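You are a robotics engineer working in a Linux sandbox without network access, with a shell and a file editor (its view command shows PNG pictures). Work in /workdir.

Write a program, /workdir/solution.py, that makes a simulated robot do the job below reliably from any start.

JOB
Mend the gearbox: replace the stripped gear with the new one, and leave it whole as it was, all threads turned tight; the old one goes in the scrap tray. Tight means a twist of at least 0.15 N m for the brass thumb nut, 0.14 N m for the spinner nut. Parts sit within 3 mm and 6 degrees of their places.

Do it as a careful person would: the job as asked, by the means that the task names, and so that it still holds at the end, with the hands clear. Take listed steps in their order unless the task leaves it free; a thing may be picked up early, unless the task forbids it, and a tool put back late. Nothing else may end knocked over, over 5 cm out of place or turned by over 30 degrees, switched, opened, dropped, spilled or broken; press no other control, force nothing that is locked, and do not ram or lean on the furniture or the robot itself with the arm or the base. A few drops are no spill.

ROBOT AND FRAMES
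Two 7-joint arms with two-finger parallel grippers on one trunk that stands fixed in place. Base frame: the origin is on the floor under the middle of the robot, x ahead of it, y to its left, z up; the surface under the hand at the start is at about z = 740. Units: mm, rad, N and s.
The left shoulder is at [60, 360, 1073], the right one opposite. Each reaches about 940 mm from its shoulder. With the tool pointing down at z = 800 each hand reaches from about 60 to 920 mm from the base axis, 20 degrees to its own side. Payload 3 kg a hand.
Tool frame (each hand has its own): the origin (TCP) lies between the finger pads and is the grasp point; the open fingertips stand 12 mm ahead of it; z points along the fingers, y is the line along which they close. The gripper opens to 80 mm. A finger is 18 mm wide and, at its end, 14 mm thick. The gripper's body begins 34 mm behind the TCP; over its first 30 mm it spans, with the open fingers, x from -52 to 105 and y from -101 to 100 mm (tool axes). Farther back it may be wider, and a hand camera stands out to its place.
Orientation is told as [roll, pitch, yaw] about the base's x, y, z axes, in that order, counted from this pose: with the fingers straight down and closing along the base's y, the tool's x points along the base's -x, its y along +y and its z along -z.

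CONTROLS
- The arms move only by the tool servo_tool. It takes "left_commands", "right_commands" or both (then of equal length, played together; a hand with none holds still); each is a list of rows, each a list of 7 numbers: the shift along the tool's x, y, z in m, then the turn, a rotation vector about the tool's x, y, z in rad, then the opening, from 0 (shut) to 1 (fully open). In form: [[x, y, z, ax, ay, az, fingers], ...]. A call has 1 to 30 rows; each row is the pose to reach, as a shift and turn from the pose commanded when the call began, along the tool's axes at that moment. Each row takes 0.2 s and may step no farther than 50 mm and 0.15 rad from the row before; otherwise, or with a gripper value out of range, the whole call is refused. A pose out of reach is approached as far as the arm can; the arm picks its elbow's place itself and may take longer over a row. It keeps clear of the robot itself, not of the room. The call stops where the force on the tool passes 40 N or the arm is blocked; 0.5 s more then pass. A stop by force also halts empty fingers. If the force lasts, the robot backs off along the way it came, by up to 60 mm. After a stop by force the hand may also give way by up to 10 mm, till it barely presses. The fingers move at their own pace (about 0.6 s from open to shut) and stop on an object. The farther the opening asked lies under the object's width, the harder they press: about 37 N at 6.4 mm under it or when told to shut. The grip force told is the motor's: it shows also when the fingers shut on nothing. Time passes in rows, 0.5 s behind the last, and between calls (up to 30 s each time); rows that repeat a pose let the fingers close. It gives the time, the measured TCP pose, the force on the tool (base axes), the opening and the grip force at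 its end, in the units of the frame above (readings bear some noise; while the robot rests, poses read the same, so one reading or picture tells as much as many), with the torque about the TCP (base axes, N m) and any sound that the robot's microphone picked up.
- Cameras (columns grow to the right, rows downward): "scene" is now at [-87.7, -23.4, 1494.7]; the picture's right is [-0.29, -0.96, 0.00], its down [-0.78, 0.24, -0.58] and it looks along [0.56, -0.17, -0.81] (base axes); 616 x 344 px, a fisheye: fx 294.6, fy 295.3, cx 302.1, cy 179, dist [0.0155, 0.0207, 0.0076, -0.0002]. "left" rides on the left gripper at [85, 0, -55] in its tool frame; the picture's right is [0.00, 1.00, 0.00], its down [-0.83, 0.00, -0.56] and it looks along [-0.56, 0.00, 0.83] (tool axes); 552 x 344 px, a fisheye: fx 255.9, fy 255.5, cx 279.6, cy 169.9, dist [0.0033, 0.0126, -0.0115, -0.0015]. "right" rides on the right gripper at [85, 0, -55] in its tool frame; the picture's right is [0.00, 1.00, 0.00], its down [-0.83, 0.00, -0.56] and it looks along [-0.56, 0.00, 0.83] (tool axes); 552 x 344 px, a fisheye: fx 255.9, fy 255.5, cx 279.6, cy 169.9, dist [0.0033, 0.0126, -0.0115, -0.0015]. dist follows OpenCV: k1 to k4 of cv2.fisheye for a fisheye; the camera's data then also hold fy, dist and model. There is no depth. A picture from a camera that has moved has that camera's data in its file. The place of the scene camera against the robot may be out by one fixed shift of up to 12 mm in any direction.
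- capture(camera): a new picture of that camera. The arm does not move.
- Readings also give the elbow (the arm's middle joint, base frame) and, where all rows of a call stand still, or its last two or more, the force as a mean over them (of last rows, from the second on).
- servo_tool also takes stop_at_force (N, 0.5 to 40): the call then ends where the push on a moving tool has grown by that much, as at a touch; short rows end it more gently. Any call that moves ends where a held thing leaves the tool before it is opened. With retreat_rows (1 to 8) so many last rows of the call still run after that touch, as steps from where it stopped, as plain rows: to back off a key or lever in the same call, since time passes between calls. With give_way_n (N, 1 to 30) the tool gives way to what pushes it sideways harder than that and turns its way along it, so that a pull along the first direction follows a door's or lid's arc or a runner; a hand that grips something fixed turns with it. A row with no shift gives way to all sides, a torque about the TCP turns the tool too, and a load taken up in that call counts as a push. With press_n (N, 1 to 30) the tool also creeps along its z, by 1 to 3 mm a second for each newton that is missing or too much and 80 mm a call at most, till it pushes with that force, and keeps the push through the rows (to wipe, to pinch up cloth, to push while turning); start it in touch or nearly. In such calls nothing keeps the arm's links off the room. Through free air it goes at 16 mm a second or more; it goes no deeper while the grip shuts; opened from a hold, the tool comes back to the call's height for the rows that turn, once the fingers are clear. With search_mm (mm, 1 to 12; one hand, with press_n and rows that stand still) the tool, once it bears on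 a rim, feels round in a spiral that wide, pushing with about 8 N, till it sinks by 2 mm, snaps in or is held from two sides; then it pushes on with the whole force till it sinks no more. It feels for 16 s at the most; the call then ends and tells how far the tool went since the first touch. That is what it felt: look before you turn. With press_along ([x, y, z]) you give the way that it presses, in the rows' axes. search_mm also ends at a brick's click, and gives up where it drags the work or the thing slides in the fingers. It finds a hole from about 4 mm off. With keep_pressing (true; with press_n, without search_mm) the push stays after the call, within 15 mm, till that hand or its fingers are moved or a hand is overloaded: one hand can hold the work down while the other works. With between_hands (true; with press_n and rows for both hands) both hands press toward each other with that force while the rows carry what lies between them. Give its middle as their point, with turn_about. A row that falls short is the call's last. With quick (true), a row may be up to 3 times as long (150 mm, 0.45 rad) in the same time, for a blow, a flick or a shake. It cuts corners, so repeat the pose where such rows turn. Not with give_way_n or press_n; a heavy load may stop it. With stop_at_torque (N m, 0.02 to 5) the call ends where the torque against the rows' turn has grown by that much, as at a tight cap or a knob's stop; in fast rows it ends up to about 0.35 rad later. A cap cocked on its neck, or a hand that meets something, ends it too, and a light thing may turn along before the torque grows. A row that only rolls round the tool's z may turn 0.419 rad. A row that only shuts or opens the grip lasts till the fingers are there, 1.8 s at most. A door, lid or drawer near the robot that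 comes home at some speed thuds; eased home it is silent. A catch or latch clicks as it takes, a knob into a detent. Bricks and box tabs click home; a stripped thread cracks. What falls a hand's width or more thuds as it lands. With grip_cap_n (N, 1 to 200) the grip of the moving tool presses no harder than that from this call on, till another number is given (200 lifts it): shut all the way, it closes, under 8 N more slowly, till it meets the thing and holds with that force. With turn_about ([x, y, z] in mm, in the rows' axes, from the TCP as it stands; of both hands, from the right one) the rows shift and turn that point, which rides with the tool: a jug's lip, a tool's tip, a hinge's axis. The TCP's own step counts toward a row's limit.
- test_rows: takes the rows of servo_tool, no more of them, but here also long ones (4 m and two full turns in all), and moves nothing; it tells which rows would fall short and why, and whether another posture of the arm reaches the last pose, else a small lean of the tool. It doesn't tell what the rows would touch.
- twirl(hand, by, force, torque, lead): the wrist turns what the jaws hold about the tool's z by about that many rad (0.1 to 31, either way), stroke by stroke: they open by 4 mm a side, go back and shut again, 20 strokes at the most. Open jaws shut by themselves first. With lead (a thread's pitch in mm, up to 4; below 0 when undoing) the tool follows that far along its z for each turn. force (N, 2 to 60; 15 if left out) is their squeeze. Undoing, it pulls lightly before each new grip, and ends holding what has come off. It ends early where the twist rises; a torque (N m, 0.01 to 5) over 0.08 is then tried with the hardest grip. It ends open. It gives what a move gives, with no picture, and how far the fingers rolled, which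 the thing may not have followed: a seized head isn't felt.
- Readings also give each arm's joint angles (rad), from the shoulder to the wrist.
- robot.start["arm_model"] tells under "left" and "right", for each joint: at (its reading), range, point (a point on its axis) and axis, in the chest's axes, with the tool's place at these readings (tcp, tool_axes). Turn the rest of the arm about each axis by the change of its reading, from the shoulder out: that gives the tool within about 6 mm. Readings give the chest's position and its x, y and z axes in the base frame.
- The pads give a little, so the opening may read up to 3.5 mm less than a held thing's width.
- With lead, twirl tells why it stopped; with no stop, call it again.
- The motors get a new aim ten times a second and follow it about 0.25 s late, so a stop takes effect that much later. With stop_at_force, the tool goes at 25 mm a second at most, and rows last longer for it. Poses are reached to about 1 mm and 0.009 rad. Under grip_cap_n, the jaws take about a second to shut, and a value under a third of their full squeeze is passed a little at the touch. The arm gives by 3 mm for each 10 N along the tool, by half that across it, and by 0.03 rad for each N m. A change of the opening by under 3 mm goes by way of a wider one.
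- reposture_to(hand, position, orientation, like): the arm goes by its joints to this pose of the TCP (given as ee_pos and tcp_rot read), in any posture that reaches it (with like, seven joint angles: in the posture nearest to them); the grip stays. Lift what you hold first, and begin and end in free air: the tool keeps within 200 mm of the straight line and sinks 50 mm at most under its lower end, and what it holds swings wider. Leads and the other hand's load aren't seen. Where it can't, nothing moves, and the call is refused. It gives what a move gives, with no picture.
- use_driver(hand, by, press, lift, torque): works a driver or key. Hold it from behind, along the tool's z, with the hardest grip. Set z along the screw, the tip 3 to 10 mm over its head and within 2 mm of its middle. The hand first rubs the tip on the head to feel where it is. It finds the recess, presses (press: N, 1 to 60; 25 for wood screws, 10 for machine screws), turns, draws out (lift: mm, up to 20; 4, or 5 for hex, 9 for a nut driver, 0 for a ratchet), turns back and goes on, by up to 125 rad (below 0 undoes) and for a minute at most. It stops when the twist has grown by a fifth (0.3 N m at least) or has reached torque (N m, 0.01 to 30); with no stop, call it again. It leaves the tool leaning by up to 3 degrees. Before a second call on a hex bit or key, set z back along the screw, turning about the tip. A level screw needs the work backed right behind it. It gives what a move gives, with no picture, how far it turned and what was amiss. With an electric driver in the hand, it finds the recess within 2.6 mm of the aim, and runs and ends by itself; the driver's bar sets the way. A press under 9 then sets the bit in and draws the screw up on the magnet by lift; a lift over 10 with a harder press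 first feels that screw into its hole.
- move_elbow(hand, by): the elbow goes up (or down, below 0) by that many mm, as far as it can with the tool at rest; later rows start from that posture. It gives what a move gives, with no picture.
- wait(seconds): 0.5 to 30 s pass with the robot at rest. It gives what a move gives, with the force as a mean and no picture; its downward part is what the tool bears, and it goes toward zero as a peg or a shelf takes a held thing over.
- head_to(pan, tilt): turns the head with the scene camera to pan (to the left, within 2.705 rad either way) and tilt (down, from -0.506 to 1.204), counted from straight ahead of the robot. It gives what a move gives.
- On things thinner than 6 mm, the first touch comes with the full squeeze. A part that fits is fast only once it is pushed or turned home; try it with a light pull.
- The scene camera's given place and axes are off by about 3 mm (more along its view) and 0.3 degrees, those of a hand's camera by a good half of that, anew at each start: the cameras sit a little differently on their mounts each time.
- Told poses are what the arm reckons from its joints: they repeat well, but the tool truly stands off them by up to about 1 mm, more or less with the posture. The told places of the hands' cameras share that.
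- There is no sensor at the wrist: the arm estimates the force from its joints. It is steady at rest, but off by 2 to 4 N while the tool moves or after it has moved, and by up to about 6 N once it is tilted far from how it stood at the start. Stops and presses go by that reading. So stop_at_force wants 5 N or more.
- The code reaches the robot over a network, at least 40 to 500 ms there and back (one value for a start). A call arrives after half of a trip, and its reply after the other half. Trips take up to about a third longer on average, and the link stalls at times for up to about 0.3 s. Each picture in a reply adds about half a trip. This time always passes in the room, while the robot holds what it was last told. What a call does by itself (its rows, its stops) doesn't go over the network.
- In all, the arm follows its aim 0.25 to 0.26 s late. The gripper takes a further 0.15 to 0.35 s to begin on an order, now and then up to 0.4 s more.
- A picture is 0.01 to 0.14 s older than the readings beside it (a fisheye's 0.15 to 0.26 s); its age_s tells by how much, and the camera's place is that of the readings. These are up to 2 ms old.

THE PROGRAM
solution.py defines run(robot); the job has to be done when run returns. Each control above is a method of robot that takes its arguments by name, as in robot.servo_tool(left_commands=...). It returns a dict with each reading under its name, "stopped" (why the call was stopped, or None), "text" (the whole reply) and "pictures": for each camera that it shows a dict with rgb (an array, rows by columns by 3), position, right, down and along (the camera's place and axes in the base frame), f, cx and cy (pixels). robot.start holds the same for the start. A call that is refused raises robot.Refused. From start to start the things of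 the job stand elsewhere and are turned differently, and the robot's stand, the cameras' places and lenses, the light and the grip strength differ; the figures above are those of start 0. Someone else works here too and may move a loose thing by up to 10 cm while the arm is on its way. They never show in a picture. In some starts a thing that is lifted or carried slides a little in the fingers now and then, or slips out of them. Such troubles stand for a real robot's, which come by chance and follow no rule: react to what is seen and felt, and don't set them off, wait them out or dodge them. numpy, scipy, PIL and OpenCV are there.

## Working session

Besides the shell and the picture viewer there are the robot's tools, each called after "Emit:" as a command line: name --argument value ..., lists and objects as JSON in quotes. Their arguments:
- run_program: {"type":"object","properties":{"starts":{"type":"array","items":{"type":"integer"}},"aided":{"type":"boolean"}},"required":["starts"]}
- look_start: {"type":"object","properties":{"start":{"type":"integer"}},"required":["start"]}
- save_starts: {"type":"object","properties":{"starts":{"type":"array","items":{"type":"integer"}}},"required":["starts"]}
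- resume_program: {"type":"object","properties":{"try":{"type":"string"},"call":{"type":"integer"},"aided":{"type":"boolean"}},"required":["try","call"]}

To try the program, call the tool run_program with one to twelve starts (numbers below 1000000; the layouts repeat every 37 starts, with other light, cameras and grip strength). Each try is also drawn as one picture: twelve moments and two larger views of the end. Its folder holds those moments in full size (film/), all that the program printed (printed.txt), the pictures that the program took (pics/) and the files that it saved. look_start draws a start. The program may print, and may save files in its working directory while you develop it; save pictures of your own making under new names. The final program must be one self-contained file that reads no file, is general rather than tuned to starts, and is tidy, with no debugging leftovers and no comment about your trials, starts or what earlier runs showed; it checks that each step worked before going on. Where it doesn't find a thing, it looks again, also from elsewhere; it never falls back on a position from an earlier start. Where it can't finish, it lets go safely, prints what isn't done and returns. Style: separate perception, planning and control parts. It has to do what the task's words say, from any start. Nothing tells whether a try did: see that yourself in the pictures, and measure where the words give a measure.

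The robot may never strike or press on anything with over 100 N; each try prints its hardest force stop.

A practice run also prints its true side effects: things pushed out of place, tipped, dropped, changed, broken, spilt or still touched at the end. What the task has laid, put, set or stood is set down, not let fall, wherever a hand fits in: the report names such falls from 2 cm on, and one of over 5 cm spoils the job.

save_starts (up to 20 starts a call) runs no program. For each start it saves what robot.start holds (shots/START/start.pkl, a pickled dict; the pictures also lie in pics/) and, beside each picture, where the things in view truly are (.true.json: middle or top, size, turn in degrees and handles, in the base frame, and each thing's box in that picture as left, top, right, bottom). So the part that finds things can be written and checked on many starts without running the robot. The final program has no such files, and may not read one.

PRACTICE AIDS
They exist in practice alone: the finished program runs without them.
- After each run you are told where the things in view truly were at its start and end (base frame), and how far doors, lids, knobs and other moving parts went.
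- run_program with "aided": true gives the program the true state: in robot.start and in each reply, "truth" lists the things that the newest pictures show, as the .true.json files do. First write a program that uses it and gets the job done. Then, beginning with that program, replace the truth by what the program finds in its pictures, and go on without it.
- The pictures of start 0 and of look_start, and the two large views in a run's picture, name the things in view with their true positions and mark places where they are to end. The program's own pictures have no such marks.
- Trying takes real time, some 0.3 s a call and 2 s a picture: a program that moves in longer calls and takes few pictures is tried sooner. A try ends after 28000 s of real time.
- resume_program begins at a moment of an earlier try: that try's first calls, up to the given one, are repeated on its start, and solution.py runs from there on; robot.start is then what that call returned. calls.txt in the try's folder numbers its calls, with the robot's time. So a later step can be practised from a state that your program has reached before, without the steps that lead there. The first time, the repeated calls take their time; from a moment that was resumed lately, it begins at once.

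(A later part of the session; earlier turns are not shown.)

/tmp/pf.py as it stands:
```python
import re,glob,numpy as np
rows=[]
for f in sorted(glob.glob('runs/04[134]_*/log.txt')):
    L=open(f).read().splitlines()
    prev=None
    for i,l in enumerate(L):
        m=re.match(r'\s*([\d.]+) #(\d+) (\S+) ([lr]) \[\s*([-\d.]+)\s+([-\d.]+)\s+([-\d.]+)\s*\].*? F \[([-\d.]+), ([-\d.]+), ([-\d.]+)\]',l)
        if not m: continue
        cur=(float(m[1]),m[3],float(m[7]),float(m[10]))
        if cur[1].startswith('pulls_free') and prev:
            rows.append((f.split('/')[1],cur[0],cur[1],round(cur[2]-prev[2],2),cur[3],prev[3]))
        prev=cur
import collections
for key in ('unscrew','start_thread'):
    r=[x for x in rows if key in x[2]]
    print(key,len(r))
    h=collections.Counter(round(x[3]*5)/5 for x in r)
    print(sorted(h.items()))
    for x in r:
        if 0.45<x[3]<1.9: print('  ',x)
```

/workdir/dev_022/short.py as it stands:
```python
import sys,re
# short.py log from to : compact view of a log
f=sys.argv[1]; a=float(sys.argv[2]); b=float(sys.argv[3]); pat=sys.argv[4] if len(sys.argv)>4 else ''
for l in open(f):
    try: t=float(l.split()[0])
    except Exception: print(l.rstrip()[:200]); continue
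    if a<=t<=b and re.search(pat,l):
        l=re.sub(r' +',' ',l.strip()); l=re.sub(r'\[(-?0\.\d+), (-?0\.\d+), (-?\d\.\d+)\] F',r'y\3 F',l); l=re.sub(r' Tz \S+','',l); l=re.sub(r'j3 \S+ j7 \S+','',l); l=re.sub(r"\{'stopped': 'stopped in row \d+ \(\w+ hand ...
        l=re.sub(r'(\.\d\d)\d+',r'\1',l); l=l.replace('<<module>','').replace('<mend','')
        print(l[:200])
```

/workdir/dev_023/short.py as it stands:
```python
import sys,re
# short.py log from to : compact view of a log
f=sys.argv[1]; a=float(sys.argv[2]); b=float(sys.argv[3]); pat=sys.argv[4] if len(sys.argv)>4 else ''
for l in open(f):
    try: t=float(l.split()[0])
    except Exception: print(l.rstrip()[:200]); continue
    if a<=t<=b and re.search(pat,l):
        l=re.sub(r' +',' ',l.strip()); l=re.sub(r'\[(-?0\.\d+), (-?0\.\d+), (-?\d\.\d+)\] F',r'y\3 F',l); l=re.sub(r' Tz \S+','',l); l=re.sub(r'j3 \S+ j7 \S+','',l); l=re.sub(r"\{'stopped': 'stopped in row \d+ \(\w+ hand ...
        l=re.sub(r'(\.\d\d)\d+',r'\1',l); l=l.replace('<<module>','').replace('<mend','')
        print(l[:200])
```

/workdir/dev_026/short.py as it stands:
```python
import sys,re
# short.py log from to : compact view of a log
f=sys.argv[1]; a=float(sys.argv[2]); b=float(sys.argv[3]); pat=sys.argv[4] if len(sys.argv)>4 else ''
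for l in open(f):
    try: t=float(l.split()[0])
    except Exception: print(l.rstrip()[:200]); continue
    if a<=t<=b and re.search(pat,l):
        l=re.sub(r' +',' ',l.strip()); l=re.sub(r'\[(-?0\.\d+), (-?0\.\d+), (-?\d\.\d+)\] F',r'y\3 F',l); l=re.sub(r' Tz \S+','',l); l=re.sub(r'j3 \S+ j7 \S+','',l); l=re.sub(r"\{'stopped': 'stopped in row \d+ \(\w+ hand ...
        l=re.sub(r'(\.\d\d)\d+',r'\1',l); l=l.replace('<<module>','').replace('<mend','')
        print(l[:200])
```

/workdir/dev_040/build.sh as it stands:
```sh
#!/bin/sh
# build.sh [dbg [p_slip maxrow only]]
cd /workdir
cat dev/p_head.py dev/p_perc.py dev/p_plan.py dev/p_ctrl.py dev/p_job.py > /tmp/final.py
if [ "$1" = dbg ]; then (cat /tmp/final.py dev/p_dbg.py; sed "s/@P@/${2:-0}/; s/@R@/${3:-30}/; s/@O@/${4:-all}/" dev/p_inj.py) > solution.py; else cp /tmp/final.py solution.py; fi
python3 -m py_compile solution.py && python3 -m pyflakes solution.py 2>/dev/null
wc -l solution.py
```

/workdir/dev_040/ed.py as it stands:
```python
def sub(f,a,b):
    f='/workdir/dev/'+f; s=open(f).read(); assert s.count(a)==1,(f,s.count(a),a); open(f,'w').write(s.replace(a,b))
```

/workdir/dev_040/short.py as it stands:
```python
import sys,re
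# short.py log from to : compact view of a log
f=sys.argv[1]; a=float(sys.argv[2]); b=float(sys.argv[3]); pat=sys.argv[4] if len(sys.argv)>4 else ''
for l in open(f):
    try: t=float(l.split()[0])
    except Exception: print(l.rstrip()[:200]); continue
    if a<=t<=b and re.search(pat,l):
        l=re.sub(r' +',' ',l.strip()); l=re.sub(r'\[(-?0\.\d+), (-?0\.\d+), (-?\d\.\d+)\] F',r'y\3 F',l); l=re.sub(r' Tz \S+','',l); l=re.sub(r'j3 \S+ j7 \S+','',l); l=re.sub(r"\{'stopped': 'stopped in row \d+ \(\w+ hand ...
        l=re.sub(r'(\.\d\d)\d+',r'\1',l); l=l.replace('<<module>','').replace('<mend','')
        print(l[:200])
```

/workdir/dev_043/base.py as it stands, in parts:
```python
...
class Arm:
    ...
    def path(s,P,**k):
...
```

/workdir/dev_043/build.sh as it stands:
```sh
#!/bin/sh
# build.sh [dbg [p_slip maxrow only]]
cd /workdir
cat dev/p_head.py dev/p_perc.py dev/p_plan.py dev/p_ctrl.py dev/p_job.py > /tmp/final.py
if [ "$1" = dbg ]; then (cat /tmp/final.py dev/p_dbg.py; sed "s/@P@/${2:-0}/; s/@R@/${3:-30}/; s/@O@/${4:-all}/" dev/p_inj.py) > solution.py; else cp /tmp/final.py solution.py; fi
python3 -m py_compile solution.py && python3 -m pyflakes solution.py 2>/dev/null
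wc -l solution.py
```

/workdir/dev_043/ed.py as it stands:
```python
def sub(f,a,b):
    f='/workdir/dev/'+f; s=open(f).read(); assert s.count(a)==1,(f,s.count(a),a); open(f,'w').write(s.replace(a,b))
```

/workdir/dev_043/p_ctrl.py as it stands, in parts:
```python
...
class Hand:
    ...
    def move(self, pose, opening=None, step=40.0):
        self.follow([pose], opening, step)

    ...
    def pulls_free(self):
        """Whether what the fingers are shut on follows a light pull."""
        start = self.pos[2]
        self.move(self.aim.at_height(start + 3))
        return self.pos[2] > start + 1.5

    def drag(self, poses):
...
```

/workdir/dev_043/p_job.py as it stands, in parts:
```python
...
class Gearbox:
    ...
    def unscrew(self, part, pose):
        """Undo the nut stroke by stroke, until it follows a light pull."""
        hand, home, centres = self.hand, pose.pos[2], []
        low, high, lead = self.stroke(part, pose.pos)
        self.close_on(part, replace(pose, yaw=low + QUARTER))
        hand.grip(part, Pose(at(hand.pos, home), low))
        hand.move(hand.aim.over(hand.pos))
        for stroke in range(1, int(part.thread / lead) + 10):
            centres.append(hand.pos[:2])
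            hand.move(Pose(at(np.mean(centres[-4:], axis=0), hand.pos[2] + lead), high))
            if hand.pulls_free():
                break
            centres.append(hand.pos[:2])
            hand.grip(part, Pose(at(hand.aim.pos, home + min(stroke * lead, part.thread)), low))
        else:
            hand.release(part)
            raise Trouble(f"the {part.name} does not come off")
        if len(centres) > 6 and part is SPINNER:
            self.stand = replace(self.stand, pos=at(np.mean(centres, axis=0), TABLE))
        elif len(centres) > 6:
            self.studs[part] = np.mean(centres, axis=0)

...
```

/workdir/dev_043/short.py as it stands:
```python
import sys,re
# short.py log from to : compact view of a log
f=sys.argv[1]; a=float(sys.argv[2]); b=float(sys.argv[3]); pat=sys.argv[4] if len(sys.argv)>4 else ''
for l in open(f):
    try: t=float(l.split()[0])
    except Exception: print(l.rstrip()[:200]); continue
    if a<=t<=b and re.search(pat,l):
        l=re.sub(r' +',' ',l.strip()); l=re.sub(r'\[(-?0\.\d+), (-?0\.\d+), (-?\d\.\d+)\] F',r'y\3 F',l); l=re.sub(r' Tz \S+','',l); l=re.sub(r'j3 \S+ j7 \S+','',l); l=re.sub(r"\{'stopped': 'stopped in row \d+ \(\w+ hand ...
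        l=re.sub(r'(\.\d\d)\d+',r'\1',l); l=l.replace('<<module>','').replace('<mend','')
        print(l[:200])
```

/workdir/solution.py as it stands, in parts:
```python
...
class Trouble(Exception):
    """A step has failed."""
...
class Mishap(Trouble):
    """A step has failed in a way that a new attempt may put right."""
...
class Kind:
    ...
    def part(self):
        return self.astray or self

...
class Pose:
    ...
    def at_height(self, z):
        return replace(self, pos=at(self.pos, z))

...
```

```bash
cd /workdir && sed -i 's/if 0.45<x\[3\]<1.9/if 0.05<x[3]<0.46/' /tmp/pf.py && python3 /tmp/pf.py; python3 dev/short.py runs/044_start54/log.txt 215 262 | cut -c1-220
```

```text
unscrew 982
[(0.0, 853), (0.2, 1), (0.4, 4), (0.6, 1), (0.8, 1), (1.0, 2), (1.2, 9), (1.4, 1), (1.6, 9), (1.8, 7), (2.0, 17), (2.2, 4), (2.4, 16), (2.6, 2), (2.8, 17), (3.0, 11), (3.2, 18), (3.4, 3), (3.6, 6)]
   ('041_start185', 30.9, 'pulls_free<unscrew<detach', 0.1, -10.3, -3.2)
   ('041_start185', 185.8, 'pulls_free<unscrew<detach', 0.3, -6.8, -1.3)
   ('041_start185', 293.1, 'pulls_free<unscrew<detach', 0.1, -7.5, -2.2)
   ('041_start187', 190.5, 'pulls_free<unscrew<detach', 0.1, -6.8, -0.6)
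   ('041_start187', 317.3, 'pulls_free<unscrew<detach', 0.1, -4.9, -0.9)
   ('041_start193', 44.2, 'pulls_free<unscrew<detach', 0.1, -8.2, -1.4)
   ('041_start193', 53.5, 'pulls_free<unscrew<detach', 0.1, -8.3, -1.6)
   ('041_start193', 80.2, 'pulls_free<unscrew<detach', 0.1, -7.2, -0.5)
   ('041_start193', 98.0, 'pulls_free<unscrew<detach', 0.1, -7.4, -0.8)
   ('041_start193', 203.2, 'pulls_free<unscrew<detach', 0.3, -6.7, -1.5)
   ('041_start194', 53.7, 'pulls_free<unscrew<detach', 0.1, -6.9, -0.3)
   ('041_start197', 93.4, 'pulls_free<unscrew<detach', 0.1, -5.9, -1.0)
   ('041_start198', 174.6, 'pulls_free<unscrew<detach', 0.1, -5.3, 3.0)
   ('041_start201', 344.8, 'pulls_free<unscrew<detach', 0.1, -5.0, 0.7)
   ('041_start202', 32.8, 'pulls_free<unscrew<detach', 0.1, -6.2, 0.0)
   ('041_start202', 50.2, 'pulls_free<unscrew<detach', 0.1, -5.1, 0.2)
   ('041_start202', 286.5, 'pulls_free<unscrew<detach', 0.1, -5.6, -1.3)
   ('041_start202', 303.8, 'pulls_free<unscrew<detach', 0.1, -5.7, -0.7)
   ('041_start206', 101.1, 'pulls_free<unscrew<detach', 0.1, -3.9, 0.2)
   ('041_start208', 85.4, 'pulls_free<unscrew<detach', 0.1, -7.5, -2.3)
   ('041_start208', 195.2, 'pulls_free<unscrew<detach', 0.2, -6.5, -0.8)
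   ('041_start210', 87.0, 'pulls_free<unscrew<detach', 0.1, -5.0, 0.6)
   ('041_start210', 95.9, 'pulls_free<unscrew<detach', 0.1, -6.1, -1.0)
   ('041_start211', 291.6, 'pulls_free<unscrew<detach', 0.1, -4.3, 0.1)
   ('043_start27', 49.6, 'pulls_free<unscrew<detach', 0.1, -4.3, -0.3)
   ('043_start64', 60.8, 'pulls_free<unscrew<detach', 0.1, -2.8, 3.0)
   ('043_start64', 684.8, 'pulls_free<unscrew<detach', 0.1, -3.5, 1.5)
   ('043_start66', 371.1, 'pulls_free<unscrew<detach', 0.1, -4.8, -1.3)
   ('043_start67', 86.4, 'pulls_free<unscrew<detach', 0.1, -6.7, 0.2)
   ('043_start67', 482.2, 'pulls_free<unscrew<detach', 0.1, -4.9, 2.8)
   ('043_start68', 77.3, 'pulls_free<unscrew<detach', 0.1, -3.8, 2.1)
   ('043_start68', 587.9, 'pulls_free<unscrew<detach', 0.1, -4.6, 1.1)
   ('043_start68', 596.4, 'pulls_free<unscrew<detach', 0.1, -7.4, -0.7)
   ('043_start70', 344.3, 'pulls_free<unscrew<detach', 0.1, -4.8, 0.6)
   ('043_start70', 362.7, 'pulls_free<unscrew<detach', 0.1, -5.2, 0.4)
   ('043_start71', 57.4, 'pulls_free<unscrew<detach', 0.1, -7.5, 0.8)
   ('043_start71', 774.2, 'pulls_free<unscrew<detach', 0.1, -6.2, -0.2)
   ('043_start72', 323.1, 'pulls_free<unscrew<detach', 0.1, -6.6, -0.5)
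   ('043_start72', 459.4, 'pulls_free<unscrew<detach', 0.1, -6.6, -1.5)
   ('043_start72', 468.5, 'pulls_free<unscrew<detach', 0.1, -7.6, -0.5)
   ('043_start73', 40.2, 'pulls_free<unscrew<detach', 0.1, -5.6, 1.6)
   ('043_start73', 79.0, 'pulls_free<unscrew<detach', 0.1, -5.7, -0.8)
   ('043_start73', 222.9, 'pulls_free<unscrew<detach', 0.1, -2.9, 2.2)
   ('043_start73', 502.2, 'pulls_free<unscrew<detach', 0.1, -3.1, 1.5)
   ('043_start73', 511.9, 'pulls_free<unscrew<detach', 0.1, -3.4, 2.4)
   ('043_start74', 355.6, 'pulls_free<unscrew<detach', 0.1, -9.0, -1.9)
   ('044_start44', 60.0, 'pulls_free<unscrew<detach', 0.1, -4.9, -0.5)
   ('044_start44', 235.2, 'pulls_free<unscrew<detach', 0.1, -5.7, 0.4)
   ('044_start44', 367.5, 'pulls_free<unscrew<detach', 0.1, -8.6, -2.0)
   ('044_start44', 394.1, 'pulls_free<unscrew<detach', 0.1, -7.4, 0.2)
   ('044_start44', 411.8, 'pulls_free<unscrew<detach', 0.1, -7.7, -0.2)
   ('044_start45', 53.2, 'pulls_free<unscrew<detach', 0.1, -4.8, 0.5)
   ('044_start45', 91.3, 'pulls_free<unscrew<detach', 0.1, -4.5, 0.2)
   ('044_start45', 224.7, 'pulls_free<unscrew<detach', 0.1, -2.7, 1.1)
   ('044_start45', 233.8, 'pulls_free<unscrew<detach', 0.1, -3.7, 0.1)
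   ('044_start45', 324.5, 'pulls_free<unscrew<detach', 0.1, -5.2, 1.2)
   ('044_start45', 342.8, 'pulls_free<unscrew<detach', 0.1, -6.5, 0.0)
   ('044_start47', 85.7, 'pulls_free<unscrew<detach', 0.1, -6.8, -0.1)
   ('044_start47', 209.3, 'pulls_free<unscrew<detach', 0.1, -7.7, -1.5)
   ('044_start47', 237.9, 'pulls_free<unscrew<detach', 0.1, -6.4, -0.6)
   ('044_start50', 92.2, 'pulls_free<unscrew<detach', 0.1, -9.9, -3.7)
   ('044_start51', 229.7, 'pulls_free<unscrew<detach', 0.1, -5.8, 0.2)
   ('044_start52', 32.9, 'pulls_free<unscrew<detach', 0.1, -5.6, 1.5)
   ('044_start52', 312.8, 'pulls_free<unscrew<detach', 0.1, -3.1, 0.4)
   ('044_start52', 387.4, 'pulls_free<unscrew<detach', 0.1, -3.5, 3.7)
   ('044_start52', 395.7, 'pulls_free<unscrew<detach', 0.1, -4.1, 1.6)
   ('044_start53', 37.9, 'pulls_free<unscrew<detach', 0.1, -2.5, 2.9)
   ('044_start54', 226.0, 'pulls_free<unscrew<detach', 0.1, -3.3, 2.4)
start_thread 99
[(0.0, 98), (4.4, 1)]
   ('041_start198', 936.2, 'pulls_free<start_thread<attach', 0.1, -2.7, 6.0)
   ('041_start206', 749.9, 'pulls_free<start_thread<attach', 0.1, -3.4, 3.6)
   ('041_start210', 858.5, 'pulls_free<start_thread<attach', 0.1, -4.3, 2.8)
   ('041_start211', 566.1, 'pulls_free<start_thread<attach', 0.1, -4.3, 2.6)
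   ('043_start27', 1172.8, 'pulls_free<start_thread<attach', 0.1, -3.3, 4.7)
   ('043_start27', 1292.2, 'pulls_free<start_thread<attach', 0.1, -3.3, 4.8)
   ('043_start64', 1133.5, 'pulls_free<start_thread<attach', 0.1, -5.4, 4.1)
   ('043_start67', 1092.2, 'pulls_free<start_thread<attach', 0.1, -2.6, 4.1)
   ('043_start69', 1180.3, 'pulls_free<start_thread<attach', 0.1, -2.4, 4.2)
   ('043_start72', 1611.2, 'pulls_free<start_thread<attach', 0.1, -2.4, 5.8)
   ('044_start44', 1056.0, 'pulls_free<start_thread<attach', 0.1, -4.8, 4.6)
   ('044_start46', 1333.6, 'pulls_free<start_thread<attach', 0.1, -6.3, 2.0)
   ('044_start49', 1470.5, 'pulls_free<start_thread<attach', 0.1, -3.3, 6.0)
   ('044_start50', 1114.3, 'pulls_free<start_thread<attach', 0.1, -6.8, 2.3)
   ('044_start51', 1093.1, 'pulls_free<start_thread<attach', 0.1, -3.6, 5.0)
   ('044_start52', 1307.7, 'pulls_free<start_thread<attach', 0.1, -3.8, 4.8)
   ('044_start53', 778.7, 'pulls_free<start_thread<attach', 0.1, -3.5, 4.5)
   ('044_start55', 1081.8, 'pulls_free<start_thread<attach', 0.1, -4.7, 5.9)
216.2 #90 unscrew<detach<take l [799.5 255.3 848.3] y1.36 F [-8.9, 1.1, 1.5] w 21.8 g38  {nut [ 0.5 0.7 -7.3] y-96 t0}
217.1 #91 pulls_free<unscrew<detach l [799.5 255.3 848.3] y1.37 F [-2.6, 0.3, -3.9] w 21.8 g36  {nut [ 0.5 0.7 -7.3] y-95 t0}
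222.2 #92 grip<unscrew<detach l [801.3 256.6 847.6] y-3.13 F [2.1, 3.2, -1.9] w 21.8 g37  {nut [-1.3 -0.6 -6.6] y-95 t0}
225.1 #93 unscrew<detach<take l [799.8 256.6 848.6] y1.37 F [-5.0, 2.4, 2.4] w 21.4 g37  {nut [ 0.2 -0.6 -7.6] y156 t0}
226.0 #94 pulls_free<unscrew<detach l [799.8 256.6 848.7] y1.37 F [-2.8, 3.0, -3.3] w 21.4 g37  {nut [ 0.2 -0.6 -7.7] y156 t0}
230.7 #95 grip<unscrew<detach l [801.1 256.6 848.6] y-3.13 F [2.3, 0.3, -0.2] w 21.8 g37  {nut [-1.1 -0.6 -7.6] y156 t0}
233.6 #96 unscrew<detach<take l [800.2 255.1 849.4] y1.37 F [-3.2, 1.0, 2.8] w 21.8 g37  {nut [-0.2 0.9 -7.4] y54 t0}
234.5 #97 pulls_free<unscrew<detach l [800.1 255.3 850.4] y1.37 F [-3.3, -1.3, 0.9] w 21.8 g37  {nut [-0.1 0.7 -7.4] y54 t0}
238.8 #98 grip<unscrew<detach l [800.9 256.8 849.8] y-3.13 F [1.8, -0.1, -1.1] w 21.8 g36  {nut [-0.9 -0.8 -7.8] y54 t0}
241.7 #99 unscrew<detach<take l [800. 255.7 850.4] y1.37 F [-4.4, 1.3, -0.6] w 21.8 g37  {nut [ 0. 0.3 -8.4] y-48 t0}
242.6 #100 pulls_free<unscrew<detach l [800.1 255.8 851.6] y1.37 F [-1.6, 0.4, -2.5] w 21.8 g37  {nut [-0.1 0.2 -8.6] y-48 t0}
247.3 #101 grip<unscrew<detach l [801.2 256.7 849.9] y-3.13 F [0.3, 2.0, 1.3] w 21.4 g37  {nut [-1.2 -0.7 -7.9] y-45 t0}
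250.2 #102 unscrew<detach<take l [799.9 255.4 850. ] y1.36 F [-2.3, 0.2, 3.6] w 21.4 g36  {nut [ 0.1 0.6 -8. ] y-147 t0}
251.3 #103 pulls_free<unscrew<detach l [800. 255.2 850.6] y1.37 F [-2.3, 1.0, -0.5] w 21.4 g37  {nut [ 0. 0.8 -8.6] y-147 t0}
255.8 #104 grip<unscrew<detach l [801.3 256.1 848.6] y-3.13 F [-0.1, 0.5, 0.0] w 21.8 g36  {nut [-1.3 -1.1 -6.6] y-149 t0}
258.7 #105 unscrew<detach<take l [800. 255.2 849.1] y1.37 F [-5.5, 2.3, 2.5] w 21.8 g37  {nut [ 0. 0.8 -7.1] y109 t0}
259.6 #106 pulls_free<unscrew<detach l [800.1 255.1 850.2] y1.37 F [-2.9, 2.1, -1.7] w 21.8 g37  {nut [-0.1 0.9 -7.2] y109 t0}
```

```bash
cd /workdir && python3 - <<'E'
import sys
sys.path.insert(0,'/workdir/dev')
from ed import sub
sub('p_ctrl.py','''        """Whether what the fingers are shut on follows a light pull."""
        start = self.pos[2]
        self.move(self.aim.at_height(start + 3))
        return self.pos[2] > start + 1.5
''','''        """Whether what the fingers are shut on follows a light pull, or in doubt a longer one."""
        start = self.pos[2]
        self.move(self.aim.at_height(start + 3))
        if start + 0.25 < self.pos[2] <= start + 1.5:
            self.move(self.aim.at_height(start + 6))
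        return self.pos[2] > start + 1.5
''')
sub('p_job.py','''raise Trouble(f"the {part.name} does not come off")''','''raise Mishap(f"the {part.name} does not come off")''')
E
sh dev/build.sh && wc -l solution.py && tail -15 solution.py && python3 -m pyflakes solution.py
```

```text
1925 solution.py
1925 solution.py
            hand.unclasp()
            hand.travel(hand.arm.rest())


def run(robot):
    job = Job(robot)
    for stage in (job.mend, job.withdraw):
        try:
            stage()
        except (Trouble, robot.Refused) as trouble:
            print(f"Stopped: {trouble}.")
    if job.steps:
        print("Not done: " + "; ".join(name for name, _, _ in job.steps) + ".")
    else:
        print("The gearbox is mended and the stripped gear is in the scrap tray.")
python3.13: No module named pyflakes
```

Emit:
run_program --starts '[239,249,223,226,229,233,236,242,245,252,255,258]'

```text
start 239: the program ran to its end; ended at 988 s after 420 calls; force stops 0; side effects: none; picture: runs/045_start239/film.png
truly, at the start (base frame, mm): new gear middle [644.0, 32.0, 763.0], turned -27.0 degrees; gear guard middle [800.0, 200.0, 826.0], turned -90.0 degrees; slow flyer propeller middle [800.0, 200.0, 859.0], turned -90.0 degrees; brass thumb nut middle [800.0, 256.0, 837.0], turned -90.0 degrees; brass thumb nut middle [800.0, 144.0, 837.0], turned -90.0 degrees; spinner nut middle [800.0, 200.0, 880.0], turned -90.0 degrees; stripped gear middle [800.0, 200.0, 831.0], turned -90.0 degrees; scrap tray top [860.0, -55.0, 744.0], turned -90.0 degrees
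truly, at the end (base frame, mm): new gear middle [800.0, 200.0, 831.0], turned 80.0 degrees; gear guard middle [800.0, 200.0, 826.0], turned -90.0 degrees; slow flyer propeller middle [800.0, 199.0, 859.0], turned -91.0 degrees; brass thumb nut middle [800.0, 256.0, 837.0], turned -145.0 degrees; brass thumb nut middle [800.0, 144.0, 837.0], turned -169.0 degrees; spinner nut middle [800.0, 200.0, 880.0], turned 147.0 degrees; stripped gear middle [846.0, -82.0, 767.0], turned -116.0 degrees; scrap tray top [860.0, -55.0, 744.0], turned -90.0 degrees; quad propeller middle [706.0, -360.0, 763.0], turned -90.0 degrees; drive parts board middle [782.0, 465.0, 752.0], turned -90.0 degrees; quadcopter frame middle [800.0, -600.0, 767.0], turned -90.0 degrees; quad propeller middle [762.0, -360.0, 763.0], turned -90.0 degrees; propeller board middle [790.0, -360.0, 752.0], turned -90.0 degrees; quad propeller middle [818.0, -360.0, 763.0], turned -90.0 degrees; alloy thumb nut middle [693.0, -795.0, 757.0], turned -90.0 degrees; quad propeller middle [874.0, -360.0, 763.0], turned -90.0 degrees
The gearbox is mended and the stripped gear is in the scrap tray.

start 249: the program ran to its end; ended at 1303 s after 621 calls; force stops 0; side effects: none; picture: runs/045_start249/film.png
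truly, at the start (base frame, mm): new gear middle [645.0, 116.0, 763.0], turned 9.0 degrees; gear guard middle [800.0, 250.0, 826.0], turned -90.0 degrees; slow flyer propeller middle [800.0, 250.0, 859.0], turned -90.0 degrees; brass thumb nut middle [800.0, 306.0, 837.0], turned -90.0 degrees; brass thumb nut middle [800.0, 194.0, 837.0], turned -90.0 degrees; spinner nut middle [800.0, 250.0, 880.0], turned -90.0 degrees; stripped gear middle [800.0, 250.0, 831.0], turned -90.0 degrees; scrap tray top [860.0, -5.0, 744.0], turned -90.0 degrees; drive parts board middle [780.0, 515.0, 752.0], turned -90.0 degrees
truly, at the end (base frame, mm): new gear middle [800.0, 250.0, 831.0], turned 111.0 degrees; gear guard middle [800.0, 249.0, 826.0], turned -90.0 degrees; slow flyer propeller middle [800.0, 250.0, 859.0], turned -90.0 degrees; brass thumb nut middle [800.0, 194.0, 837.0], turned 135.0 degrees; spinner nut middle [800.0, 250.0, 881.0], turned 165.0 degrees; stripped gear middle [846.0, -34.0, 767.0], turned -111.0 degrees; scrap tray top [860.0, -5.0, 744.0], turned -90.0 degrees; drive parts board middle [780.0, 515.0, 752.0], turned -90.0 degrees; quadcopter frame middle [800.0, -550.0, 767.0], turned -90.0 degrees; quad propeller middle [706.0, -310.0, 763.0], turned -90.0 degrees; alloy thumb nut middle [693.0, -745.0, 757.0], turned -90.0 degrees; quad propeller middle [762.0, -310.0, 763.0], turned -90.0 degrees; spacer sleeve middle [745.0, -745.0, 763.0], turned -90.0 degrees; alloy thumb nut middle [693.0, -795.0, 757.0], turned -90.0 degrees; propeller board middle [790.0, -310.0, 752.0], turned -90.0 degrees; quad propeller middle [818.0, -310.0, 763.0], turned -90.0 degrees
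the second thumb nut has left the fingers; trying again
the second thumb nut has left the fingers; trying again
the second thumb nut has left the fingers; trying again
the stripped gear has left the fingers; trying again
the second thumb nut has left the fingers; trying again
the fingers did not close on the second thumb nut; trying again
The gearbox is mended and the stripped gear is in the scrap tray.

start 223: the program ran to its end; ended at 1126 s after 427 calls; force stops 0; side effects: none; picture: runs/045_start223/film.png
truly, at the start (base frame, mm): new gear middle [672.0, 103.0, 763.0], turned -45.0 degrees; gear guard middle [750.0, 250.0, 826.0], turned -90.0 degrees; slow flyer propeller middle [750.0, 250.0, 859.0], turned -90.0 degrees; brass thumb nut middle [750.0, 306.0, 837.0], turned -90.0 degrees; brass thumb nut middle [750.0, 194.0, 837.0], turned -90.0 degrees; spinner nut middle [750.0, 250.0, 880.0], turned -90.0 degrees; stripped gear middle [750.0, 250.0, 831.0], turned -90.0 degrees; scrap tray top [810.0, -5.0, 744.0], turned -90.0 degrees; scrap tray middle [810.0, -5.0, 754.0], turned -90.0 degrees; quad propeller middle [656.0, -310.0, 763.0], turned -90.0 degrees
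truly, at the end (base frame, mm): new gear middle [750.0, 250.0, 831.0], turned 105.0 degrees; gear guard middle [750.0, 249.0, 826.0], turned -90.0 degrees; slow flyer propeller middle [750.0, 249.0, 859.0], turned -91.0 degrees; spinner nut middle [750.0, 250.0, 881.0], turned 158.0 degrees; stripped gear middle [799.0, -6.0, 767.0], turned -106.0 degrees; scrap tray top [810.0, -5.0, 744.0], turned -90.0 degrees; quadcopter frame middle [750.0, -550.0, 767.0], turned -90.0 degrees; drive parts board middle [730.0, 515.0, 752.0], turned -90.0 degrees; quad propeller middle [656.0, -310.0, 763.0], turned -90.0 degrees; alloy thumb nut middle [643.0, -745.0, 757.0], turned -90.0 degrees; quad propeller middle [712.0, -310.0, 763.0], turned -90.0 degrees; spacer sleeve middle [695.0, -745.0, 763.0], turned -90.0 degrees; quad propeller middle [768.0, -310.0, 763.0], turned -90.0 degrees; propeller board middle [740.0, -310.0, 752.0], turned -90.0 degrees; quad speed controller middle [758.0, -760.0, 762.0], turned -90.0 degrees; alloy thumb nut middle [643.0, -795.0, 757.0], turned -90.0 degrees
The gearbox is mended and the stripped gear is in the scrap tray.

start 226: the program ran to its end; ended at 1017 s after 426 calls; force stops 0; side effects: none; picture: runs/045_start226/film.png
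truly, at the start (base frame, mm): new gear middle [686.0, -99.0, 763.0], turned 108.0 degrees; gear guard middle [750.0, 200.0, 826.0], turned -90.0 degrees; slow flyer propeller middle [750.0, 200.0, 859.0], turned -90.0 degrees; brass thumb nut middle [750.0, 256.0, 837.0], turned -90.0 degrees; brass thumb nut middle [750.0, 144.0, 837.0], turned -90.0 degrees; spinner nut middle [750.0, 200.0, 880.0], turned -90.0 degrees; stripped gear middle [750.0, 200.0, 831.0], turned -90.0 degrees; scrap tray top [810.0, -55.0, 744.0], turned -90.0 degrees; drive parts board middle [730.0, 465.0, 752.0], turned -90.0 degrees; quad propeller middle [656.0, -360.0, 763.0], turned -90.0 degrees; quad propeller middle [712.0, -360.0, 763.0], turned -90.0 degrees; quad propeller middle [768.0, -360.0, 763.0], turned -90.0 degrees
truly, at the end (base frame, mm): new gear middle [750.0, 200.0, 831.0], turned -138.0 degrees; gear guard middle [749.0, 200.0, 826.0], turned -90.0 degrees; slow flyer propeller middle [750.0, 199.0, 859.0], turned -91.0 degrees; brass thumb nut middle [750.0, 144.0, 837.0], turned 126.0 degrees; spinner nut middle [750.0, 200.0, 881.0], turned 158.0 degrees; stripped gear middle [798.0, -80.0, 767.0], turned -117.0 degrees; scrap tray top [810.0, -55.0, 744.0], turned -90.0 degrees; drive parts board middle [730.0, 465.0, 752.0], turned -90.0 degrees; quad propeller middle [656.0, -360.0, 763.0], turned -90.0 degrees; quadcopter frame middle [750.0, -600.0, 767.0], turned -90.0 degrees; quad propeller middle [712.0, -360.0, 763.0], turned -90.0 degrees; quad propeller middle [768.0, -360.0, 763.0], turned -90.0 degrees; propeller board middle [740.0, -360.0, 752.0], turned -90.0 degrees; quad propeller middle [824.0, -360.0, 763.0], turned -90.0 degrees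; alloy thumb nut middle [643.0, -795.0, 757.0], turned -90.0 degrees; spacer sleeve middle [695.0, -795.0, 763.0], turned -90.0 degrees
The gearbox is mended and the stripped gear is in the scrap tray.

start 229: the program ran to its end; ended at 994 s after 414 calls; force stops 0; side effects: none; picture: runs/045_start229/film.png
truly, at the start (base frame, mm): new gear middle [626.0, 93.0, 763.0], turned 25.0 degrees; gear guard middle [750.0, 150.0, 826.0], turned -90.0 degrees; slow flyer propeller middle [750.0, 150.0, 859.0], turned -90.0 degrees; brass thumb nut middle [750.0, 206.0, 837.0], turned -90.0 degrees; brass thumb nut middle [750.0, 94.0, 837.0], turned -90.0 degrees; spinner nut middle [750.0, 150.0, 880.0], turned -90.0 degrees; stripped gear middle [750.0, 150.0, 831.0], turned -90.0 degrees; scrap tray top [810.0, -105.0, 744.0], turned -90.0 degrees; drive parts board middle [730.0, 415.0, 752.0], turned -90.0 degrees; quad propeller middle [656.0, -410.0, 763.0], turned -90.0 degrees
truly, at the end (base frame, mm): new gear middle [750.0, 150.0, 831.0], turned 74.0 degrees; gear guard middle [751.0, 149.0, 826.0], turned -90.0 degrees; slow flyer propeller middle [750.0, 150.0, 859.0], turned -91.0 degrees; brass thumb nut middle [750.0, 206.0, 837.0], turned -156.0 degrees; brass thumb nut middle [750.0, 94.0, 837.0], turned 123.0 degrees; spinner nut middle [750.0, 150.0, 881.0], turned 163.0 degrees; stripped gear middle [810.0, -105.0, 767.0], turned -111.0 degrees; scrap tray top [810.0, -105.0, 744.0], turned -90.0 degrees; quad propeller middle [656.0, -410.0, 763.0], turned -90.0 degrees; quad propeller middle [712.0, -410.0, 763.0], turned -90.0 degrees; drive parts board middle [730.0, 415.0, 752.0], turned -90.0 degrees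; quad propeller middle [768.0, -410.0, 763.0], turned -90.0 degrees; propeller board middle [740.0, -410.0, 752.0], turned -90.0 degrees; quadcopter frame middle [750.0, -650.0, 767.0], turned -90.0 degrees; quad propeller middle [824.0, -410.0, 763.0], turned -90.0 degrees; alloy thumb nut middle [643.0, -845.0, 757.0], turned -90.0 degrees
The gearbox is mended and the stripped gear is in the scrap tray.

start 233: the program ran to its end; ended at 1055 s after 455 calls; force stops 0; side effects: none; picture: runs/045_start233/film.png
truly, at the start (base frame, mm): new gear middle [617.0, 183.0, 763.0], turned -119.0 degrees; gear guard middle [750.0, 200.0, 826.0], turned -90.0 degrees; slow flyer propeller middle [750.0, 200.0, 859.0], turned -90.0 degrees; brass thumb nut middle [750.0, 256.0, 837.0], turned -90.0 degrees; brass thumb nut middle [750.0, 144.0, 837.0], turned -90.0 degrees; spinner nut middle [750.0, 200.0, 880.0], turned -90.0 degrees; stripped gear middle [750.0, 200.0, 831.0], turned -90.0 degrees; scrap tray top [810.0, -55.0, 744.0], turned -90.0 degrees
truly, at the end (base frame, mm): new gear middle [750.0, 200.0, 831.0], turned -26.0 degrees; gear guard middle [750.0, 200.0, 826.0], turned -90.0 degrees; slow flyer propeller middle [750.0, 200.0, 859.0], turned -93.0 degrees; brass thumb nut middle [750.0, 256.0, 837.0], turned -117.0 degrees; brass thumb nut middle [750.0, 144.0, 837.0], turned -154.0 degrees; spinner nut middle [750.0, 200.0, 881.0], turned 156.0 degrees; stripped gear middle [798.0, -82.0, 767.0], turned -118.0 degrees; scrap tray top [810.0, -55.0, 744.0], turned -90.0 degrees; drive parts board middle [730.0, 465.0, 752.0], turned -90.0 degrees; quad propeller middle [656.0, -360.0, 763.0], turned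 -90.0 degrees; quadcopter frame middle [750.0, -600.0, 767.0], turned -90.0 degrees; quad propeller middle [712.0, -360.0, 763.0], turned -90.0 degrees; quad propeller middle [768.0, -360.0, 763.0], turned -90.0 degrees; propeller board middle [740.0, -360.0, 752.0], turned -90.0 degrees; quad propeller middle [824.0, -360.0, 763.0], turned -90.0 degrees; alloy thumb nut middle [643.0, -795.0, 757.0], turned -90.0 degrees
the first thumb nut has left the fingers; trying again
The gearbox is mended and the stripped gear is in the scrap tray.

start 236: the program ran to its end; ended at 1070 s after 429 calls; force stops 0; side effects: none; picture: runs/045_start236/film.png
truly, at the start (base frame, mm): new gear middle [651.0, -54.0, 763.0], turned 32.0 degrees; gear guard middle [750.0, 150.0, 826.0], turned -90.0 degrees; slow flyer propeller middle [750.0, 150.0, 859.0], turned -90.0 degrees; brass thumb nut middle [750.0, 206.0, 837.0], turned -90.0 degrees; brass thumb nut middle [750.0, 94.0, 837.0], turned -90.0 degrees; spinner nut middle [750.0, 150.0, 880.0], turned -90.0 degrees; stripped gear middle [750.0, 150.0, 831.0], turned -90.0 degrees; scrap tray top [810.0, -105.0, 744.0], turned -90.0 degrees; scrap tray middle [810.0, -105.0, 754.0], turned -90.0 degrees; quad propeller middle [656.0, -410.0, 763.0], turned -90.0 degrees; quad propeller middle [712.0, -410.0, 763.0], turned -90.0 degrees; quad propeller middle [768.0, -410.0, 763.0], turned -90.0 degrees; propeller board middle [740.0, -410.0, 752.0], turned -90.0 degrees; quad propeller middle [824.0, -410.0, 763.0], turned -90.0 degrees
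truly, at the end (base frame, mm): new gear middle [750.0, 150.0, 831.0], turned 141.0 degrees; gear guard middle [751.0, 149.0, 826.0], turned -90.0 degrees; slow flyer propeller middle [750.0, 150.0, 859.0], turned -91.0 degrees; brass thumb nut middle [750.0, 206.0, 837.0], turned -159.0 degrees; brass thumb nut middle [750.0, 94.0, 837.0], turned 120.0 degrees; spinner nut middle [750.0, 150.0, 881.0], turned 165.0 degrees; stripped gear middle [809.0, -105.0, 767.0], turned -114.0 degrees; scrap tray top [810.0, -105.0, 744.0], turned -90.0 degrees; quad propeller middle [656.0, -410.0, 763.0], turned -90.0 degrees; quad propeller middle [712.0, -410.0, 763.0], turned -90.0 degrees; drive parts board middle [730.0, 415.0, 752.0], turned -90.0 degrees; quad propeller middle [768.0, -410.0, 763.0], turned -90.0 degrees; propeller board middle [740.0, -410.0, 752.0], turned -90.0 degrees; quadcopter frame middle [750.0, -650.0, 767.0], turned -90.0 degrees; quad propeller middle [824.0, -410.0, 763.0], turned -90.0 degrees; alloy thumb nut middle [643.0, -845.0, 757.0], turned -90.0 degrees
The gearbox is mended and the stripped gear is in the scrap tray.

start 242: the program ran to its end; ended at 1250 s after 592 calls; force stops 0; side effects: dv nut0 on the floor; picture: runs/045_start242/film.png
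truly, at the start (base frame, mm): new gear middle [617.0, -59.0, 763.0], turned 23.0 degrees; gear guard middle [750.0, 200.0, 826.0], turned -90.0 degrees; slow flyer propeller middle [750.0, 200.0, 859.0], turned -90.0 degrees; brass thumb nut middle [750.0, 256.0, 837.0], turned -90.0 degrees; brass thumb nut middle [750.0, 144.0, 837.0], turned -90.0 degrees; spinner nut middle [750.0, 200.0, 880.0], turned -90.0 degrees; stripped gear middle [750.0, 200.0, 831.0], turned -90.0 degrees; scrap tray top [810.0, -55.0, 744.0], turned -90.0 degrees; quad propeller middle [656.0, -360.0, 763.0], turned -90.0 degrees; quad propeller middle [712.0, -360.0, 763.0], turned -90.0 degrees; scrap tray middle [810.0, -55.0, 754.0], turned -90.0 degrees; quad propeller middle [768.0, -360.0, 763.0], turned -90.0 degrees; propeller board middle [740.0, -360.0, 752.0], turned -90.0 degrees
truly, at the end (base frame, mm): new gear middle [750.0, 199.0, 831.0], turned -124.0 degrees; gear guard middle [751.0, 200.0, 826.0], turned -90.0 degrees; slow flyer propeller middle [687.0, 465.0, 754.0], turned -84.0 degrees; brass thumb nut middle [317.0, 179.0, 12.0], turned -169.0 degrees; brass thumb nut middle [750.0, 144.0, 837.0], turned -138.0 degrees; spinner nut middle [627.0, 524.0, 765.0], turned 7.0 degrees; stripped gear middle [798.0, -82.0, 767.0], turned -118.0 degrees; scrap tray top [810.0, -55.0, 744.0], turned -90.0 degrees; drive parts board middle [730.0, 465.0, 752.0], turned -90.0 degrees; quad propeller middle [656.0, -360.0, 763.0], turned -90.0 degrees; quadcopter frame middle [750.0, -600.0, 767.0], turned -90.0 degrees; quad propeller middle [712.0, -360.0, 763.0], turned -90.0 degrees; quad propeller middle [768.0, -360.0, 763.0], turned -90.0 degrees; propeller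 board middle [740.0, -360.0, 752.0], turned -90.0 degrees; quad propeller middle [824.0, -360.0, 763.0], turned -90.0 degrees; alloy thumb nut middle [643.0, -795.0, 757.0], turned -90.0 degrees
the first thumb nut has left the fingers; trying again
the fingers did not close on the first thumb nut; trying again
the first thumb nut is nowhere to be seen; leaving it until the gearbox is bare
the second thumb nut has left the fingers; trying again
the fingers did not close on the second thumb nut; trying again
the new gear has left the fingers; trying again
the fingers did not close on the new gear; trying again
the guard has left the fingers; trying again
Stopped: the first thumb nut is nowhere to be seen.
Not done: fit the first thumb nut; fit the propeller; fit the spinner nut; see that the stripped gear is still in the tray.

start 245: the program ran to its end; ended at 986 s after 419 calls; force stops 0; side effects: none; picture: runs/045_start245/film.png
truly, at the start (base frame, mm): new gear middle [743.0, 18.0, 763.0], turned 100.0 degrees; gear guard middle [800.0, 200.0, 826.0], turned -90.0 degrees; slow flyer propeller middle [800.0, 200.0, 859.0], turned -90.0 degrees; brass thumb nut middle [800.0, 256.0, 837.0], turned -90.0 degrees; brass thumb nut middle [800.0, 144.0, 837.0], turned -90.0 degrees; spinner nut middle [800.0, 200.0, 880.0], turned -90.0 degrees; stripped gear middle [800.0, 200.0, 831.0], turned -90.0 degrees; scrap tray top [860.0, -55.0, 744.0], turned -90.0 degrees
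truly, at the end (base frame, mm): new gear middle [800.0, 200.0, 831.0], turned -157.0 degrees; gear guard middle [800.0, 200.0, 826.0], turned -90.0 degrees; slow flyer propeller middle [800.0, 199.0, 859.0], turned -91.0 degrees; brass thumb nut middle [800.0, 256.0, 837.0], turned -145.0 degrees; brass thumb nut middle [800.0, 144.0, 837.0], turned -163.0 degrees; spinner nut middle [800.0, 200.0, 881.0], turned 164.0 degrees; stripped gear middle [847.0, -84.0, 767.0], turned -118.0 degrees; scrap tray top [860.0, -55.0, 744.0], turned -90.0 degrees; quad propeller middle [706.0, -360.0, 763.0], turned -90.0 degrees; drive parts board middle [784.0, 465.0, 752.0], turned -90.0 degrees; quadcopter frame middle [800.0, -600.0, 767.0], turned -90.0 degrees; quad propeller middle [762.0, -360.0, 763.0], turned -90.0 degrees; propeller board middle [790.0, -360.0, 752.0], turned -90.0 degrees; quad propeller middle [818.0, -360.0, 763.0], turned -90.0 degrees; alloy thumb nut middle [693.0, -795.0, 757.0], turned -90.0 degrees; quad propeller middle [874.0, -360.0, 763.0], turned -90.0 degrees
The gearbox is mended and the stripped gear is in the scrap tray.

start 252: the program ran to its end; ended at 978 s after 437 calls; force stops 0; side effects: none; picture: runs/045_start252/film.png
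truly, at the start (base frame, mm): new gear middle [665.0, 49.0, 763.0], turned 38.0 degrees; gear guard middle [800.0, 250.0, 826.0], turned -90.0 degrees; slow flyer propeller middle [800.0, 250.0, 859.0], turned -90.0 degrees; brass thumb nut middle [800.0, 306.0, 837.0], turned -90.0 degrees; brass thumb nut middle [800.0, 194.0, 837.0], turned -90.0 degrees; spinner nut middle [800.0, 250.0, 880.0], turned -90.0 degrees; stripped gear middle [800.0, 250.0, 831.0], turned -90.0 degrees; scrap tray top [834.0, 74.0, 744.0], turned 173.0 degrees; quad propeller middle [706.0, -310.0, 763.0], turned -90.0 degrees; quad propeller middle [762.0, -310.0, 763.0], turned -90.0 degrees
truly, at the end (base frame, mm): new gear middle [800.0, 250.0, 831.0], turned 148.0 degrees; gear guard middle [800.0, 249.0, 826.0], turned -90.0 degrees; slow flyer propeller middle [801.0, 250.0, 859.0], turned -91.0 degrees; brass thumb nut middle [800.0, 306.0, 837.0], turned 117.0 degrees; brass thumb nut middle [800.0, 194.0, 837.0], turned -170.0 degrees; spinner nut middle [800.0, 250.0, 881.0], turned 159.0 degrees; stripped gear middle [834.0, 74.0, 767.0], turned -102.0 degrees; scrap tray top [834.0, 74.0, 744.0], turned 173.0 degrees; drive parts board middle [780.0, 515.0, 752.0], turned -90.0 degrees; quadcopter frame middle [800.0, -550.0, 767.0], turned -90.0 degrees; quad propeller middle [706.0, -310.0, 763.0], turned -90.0 degrees; alloy thumb nut middle [693.0, -745.0, 757.0], turned -90.0 degrees; quad propeller middle [762.0, -310.0, 763.0], turned -90.0 degrees; spacer sleeve middle [745.0, -745.0, 763.0], turned -90.0 degrees; propeller board middle [790.0, -310.0, 752.0], turned -90.0 degrees; quad propeller middle [818.0, -310.0, 763.0], turned -90.0 degrees
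the fingers did not close on the first thumb nut; trying again
The gearbox is mended and the stripped gear is in the scrap tray.

start 255: the program ran to its end; ended at 1287 s after 539 calls; force stops 1, the hardest at 40 N; side effects: none; picture: runs/045_start255/film.png
truly, at the start (base frame, mm): new gear middle [740.0, -46.0, 763.0], turned 115.0 degrees; gear guard middle [800.0, 150.0, 826.0], turned -90.0 degrees; slow flyer propeller middle [800.0, 150.0, 859.0], turned -90.0 degrees; brass thumb nut middle [800.0, 206.0, 837.0], turned -90.0 degrees; brass thumb nut middle [800.0, 94.0, 837.0], turned -90.0 degrees; spinner nut middle [800.0, 150.0, 880.0], turned -90.0 degrees; stripped gear middle [800.0, 150.0, 831.0], turned -90.0 degrees; scrap tray top [860.0, -105.0, 744.0], turned -90.0 degrees
truly, at the end (base frame, mm): new gear middle [800.0, 150.0, 831.0], turned -139.0 degrees; gear guard middle [800.0, 149.0, 826.0], turned -90.0 degrees; slow flyer propeller middle [800.0, 150.0, 859.0], turned -91.0 degrees; brass thumb nut middle [800.0, 206.0, 837.0], turned -162.0 degrees; brass thumb nut middle [800.0, 94.0, 837.0], turned -58.0 degrees; spinner nut middle [800.0, 150.0, 881.0], turned 164.0 degrees; stripped gear middle [847.0, -130.0, 767.0], turned -103.0 degrees; scrap tray top [860.0, -105.0, 744.0], turned -90.0 degrees; quad propeller middle [706.0, -410.0, 763.0], turned -90.0 degrees; quad propeller middle [762.0, -410.0, 763.0], turned -90.0 degrees; drive parts board middle [781.0, 415.0, 752.0], turned -90.0 degrees; propeller board middle [790.0, -410.0, 752.0], turned -90.0 degrees; quad propeller middle [818.0, -410.0, 763.0], turned -90.0 degrees; quadcopter frame middle [800.0, -650.0, 767.0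], turned -90.0 degrees; quad propeller middle [874.0, -410.0, 763.0], turned -90.0 degrees; alloy thumb nut middle [693.0, -845.0, 757.0], turned -90.0 degrees
the stripped gear has left the fingers; trying again
the fingers did not close on the stripped gear; trying again
the left hand was stopped: stopped in row 3 (left hand): the force on the tool passed its limit at 40 N (the readings are from after the stop); the commanded pose is now the measured one; trying again
The gearbox is mended and the stripped gear is in the scrap tray.

start 258: the program ran to its end; ended at 1145 s after 422 calls; force stops 0; side effects: none; picture: runs/045_start258/film.png
truly, at the start (base frame, mm): new gear middle [672.0, 203.0, 763.0], turned -177.0 degrees; gear guard middle [800.0, 200.0, 826.0], turned -90.0 degrees; slow flyer propeller middle [800.0, 200.0, 859.0], turned -90.0 degrees; brass thumb nut middle [800.0, 256.0, 837.0], turned -90.0 degrees; brass thumb nut middle [800.0, 144.0, 837.0], turned -90.0 degrees; spinner nut middle [800.0, 200.0, 880.0], turned -90.0 degrees; stripped gear middle [800.0, 200.0, 831.0], turned -90.0 degrees; scrap tray top [787.0, -44.0, 744.0], turned 143.0 degrees
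truly, at the end (base frame, mm): new gear middle [800.0, 200.0, 831.0], turned -81.0 degrees; gear guard middle [801.0, 200.0, 826.0], turned -90.0 degrees; slow flyer propeller middle [800.0, 200.0, 859.0], turned -91.0 degrees; brass thumb nut middle [800.0, 256.0, 837.0], turned -152.0 degrees; brass thumb nut middle [800.0, 144.0, 837.0], turned -155.0 degrees; spinner nut middle [800.0, 200.0, 881.0], turned 161.0 degrees; stripped gear middle [787.0, -44.0, 767.0], turned -114.0 degrees; scrap tray top [787.0, -44.0, 744.0], turned 143.0 degrees; quad propeller middle [706.0, -360.0, 763.0], turned -90.0 degrees; drive parts board middle [780.0, 465.0, 752.0], turned -90.0 degrees; quadcopter frame middle [800.0, -600.0, 767.0], turned -90.0 degrees; quad propeller middle [762.0, -360.0, 763.0], turned -90.0 degrees; propeller board middle [790.0, -360.0, 752.0], turned -90.0 degrees; quad propeller middle [818.0, -360.0, 763.0], turned -90.0 degrees; alloy thumb nut middle [693.0, -795.0, 757.0], turned -90.0 degrees; quad propeller middle [874.0, -360.0, 763.0], turned -90.0 degrees
The gearbox is mended and the stripped gear is in the scrap tray.
```

```bash
cd /workdir && cp solution.py dev/final_045.py && mkdir -p dev_045 && cp dev/p_*.py dev_045/ && cat /tmp/last.py; for s in 249 223 226 242 255; do echo == $s; ls runs/045_start$s; ls runs/045_start$s/pics | grep png | tail -8 | tr '\n' ' '; echo; done; sed -n 1,5p runs/045_start242/calls.txt | cut -c1-300
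```

```text
import sys,glob,cv2,numpy as np
d=sys.argv[1]; a,b=int(sys.argv[2]),int(sys.argv[3]); st=int(sys.argv[4]) if len(sys.argv)>4 else 1
fs=sorted([f for f in glob.glob(d+'/pics/*.png') if 'scene' not in f],key=lambda f:int(f.split('/')[-1].split('_')[0]))
fs=fs[a:b or None:st]; im=[cv2.putText(cv2.imread(f),f.split('/')[-1],(5,20),0,0.6,(255,255,255),1) for f in fs]
while len(im)%3: im.append(im[0]*0)
cv2.imwrite(sys.argv[5] if len(sys.argv)>5 else '/tmp/a.png',np.vstack([np.hstack(im[i:i+3]) for i in range(0,len(im),3)]))
== 249
calls.txt
film
film.png
pics
printed.txt
solution.py
552_left.png 602_left.png 605_left.png 624_left.png 626_left.png 629_left.png 676_right.png 678_right.png 
== 223
calls.txt
film
film.png
pics
printed.txt
solution.py
350_left.png 399_left.png 402_left.png 423_left.png 425_left.png 428_left.png 478_right.png 480_right.png 
== 226
calls.txt
film
film.png
pics
printed.txt
solution.py
352_left.png 399_left.png 402_left.png 421_left.png 423_left.png 426_left.png 474_right.png 476_right.png 
== 242
calls.txt
film
film.png
pics
printed.txt
solution.py
627_left.png 629_left.png 631_left.png 633_left.png 635_left.png 638_left.png 642_left.png 646_left.png 
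== 255
calls.txt
film
film.png
pics
printed.txt
solution.py
473_left.png 519_left.png 522_left.png 541_left.png 543_left.png 546_left.png 593_right.png 595_right.png 
1 2.0 s servo_tool
2 2.1 s capture
3 3.4 s servo_tool
4 3.6 s capture
5 9.6 s servo_tool
```

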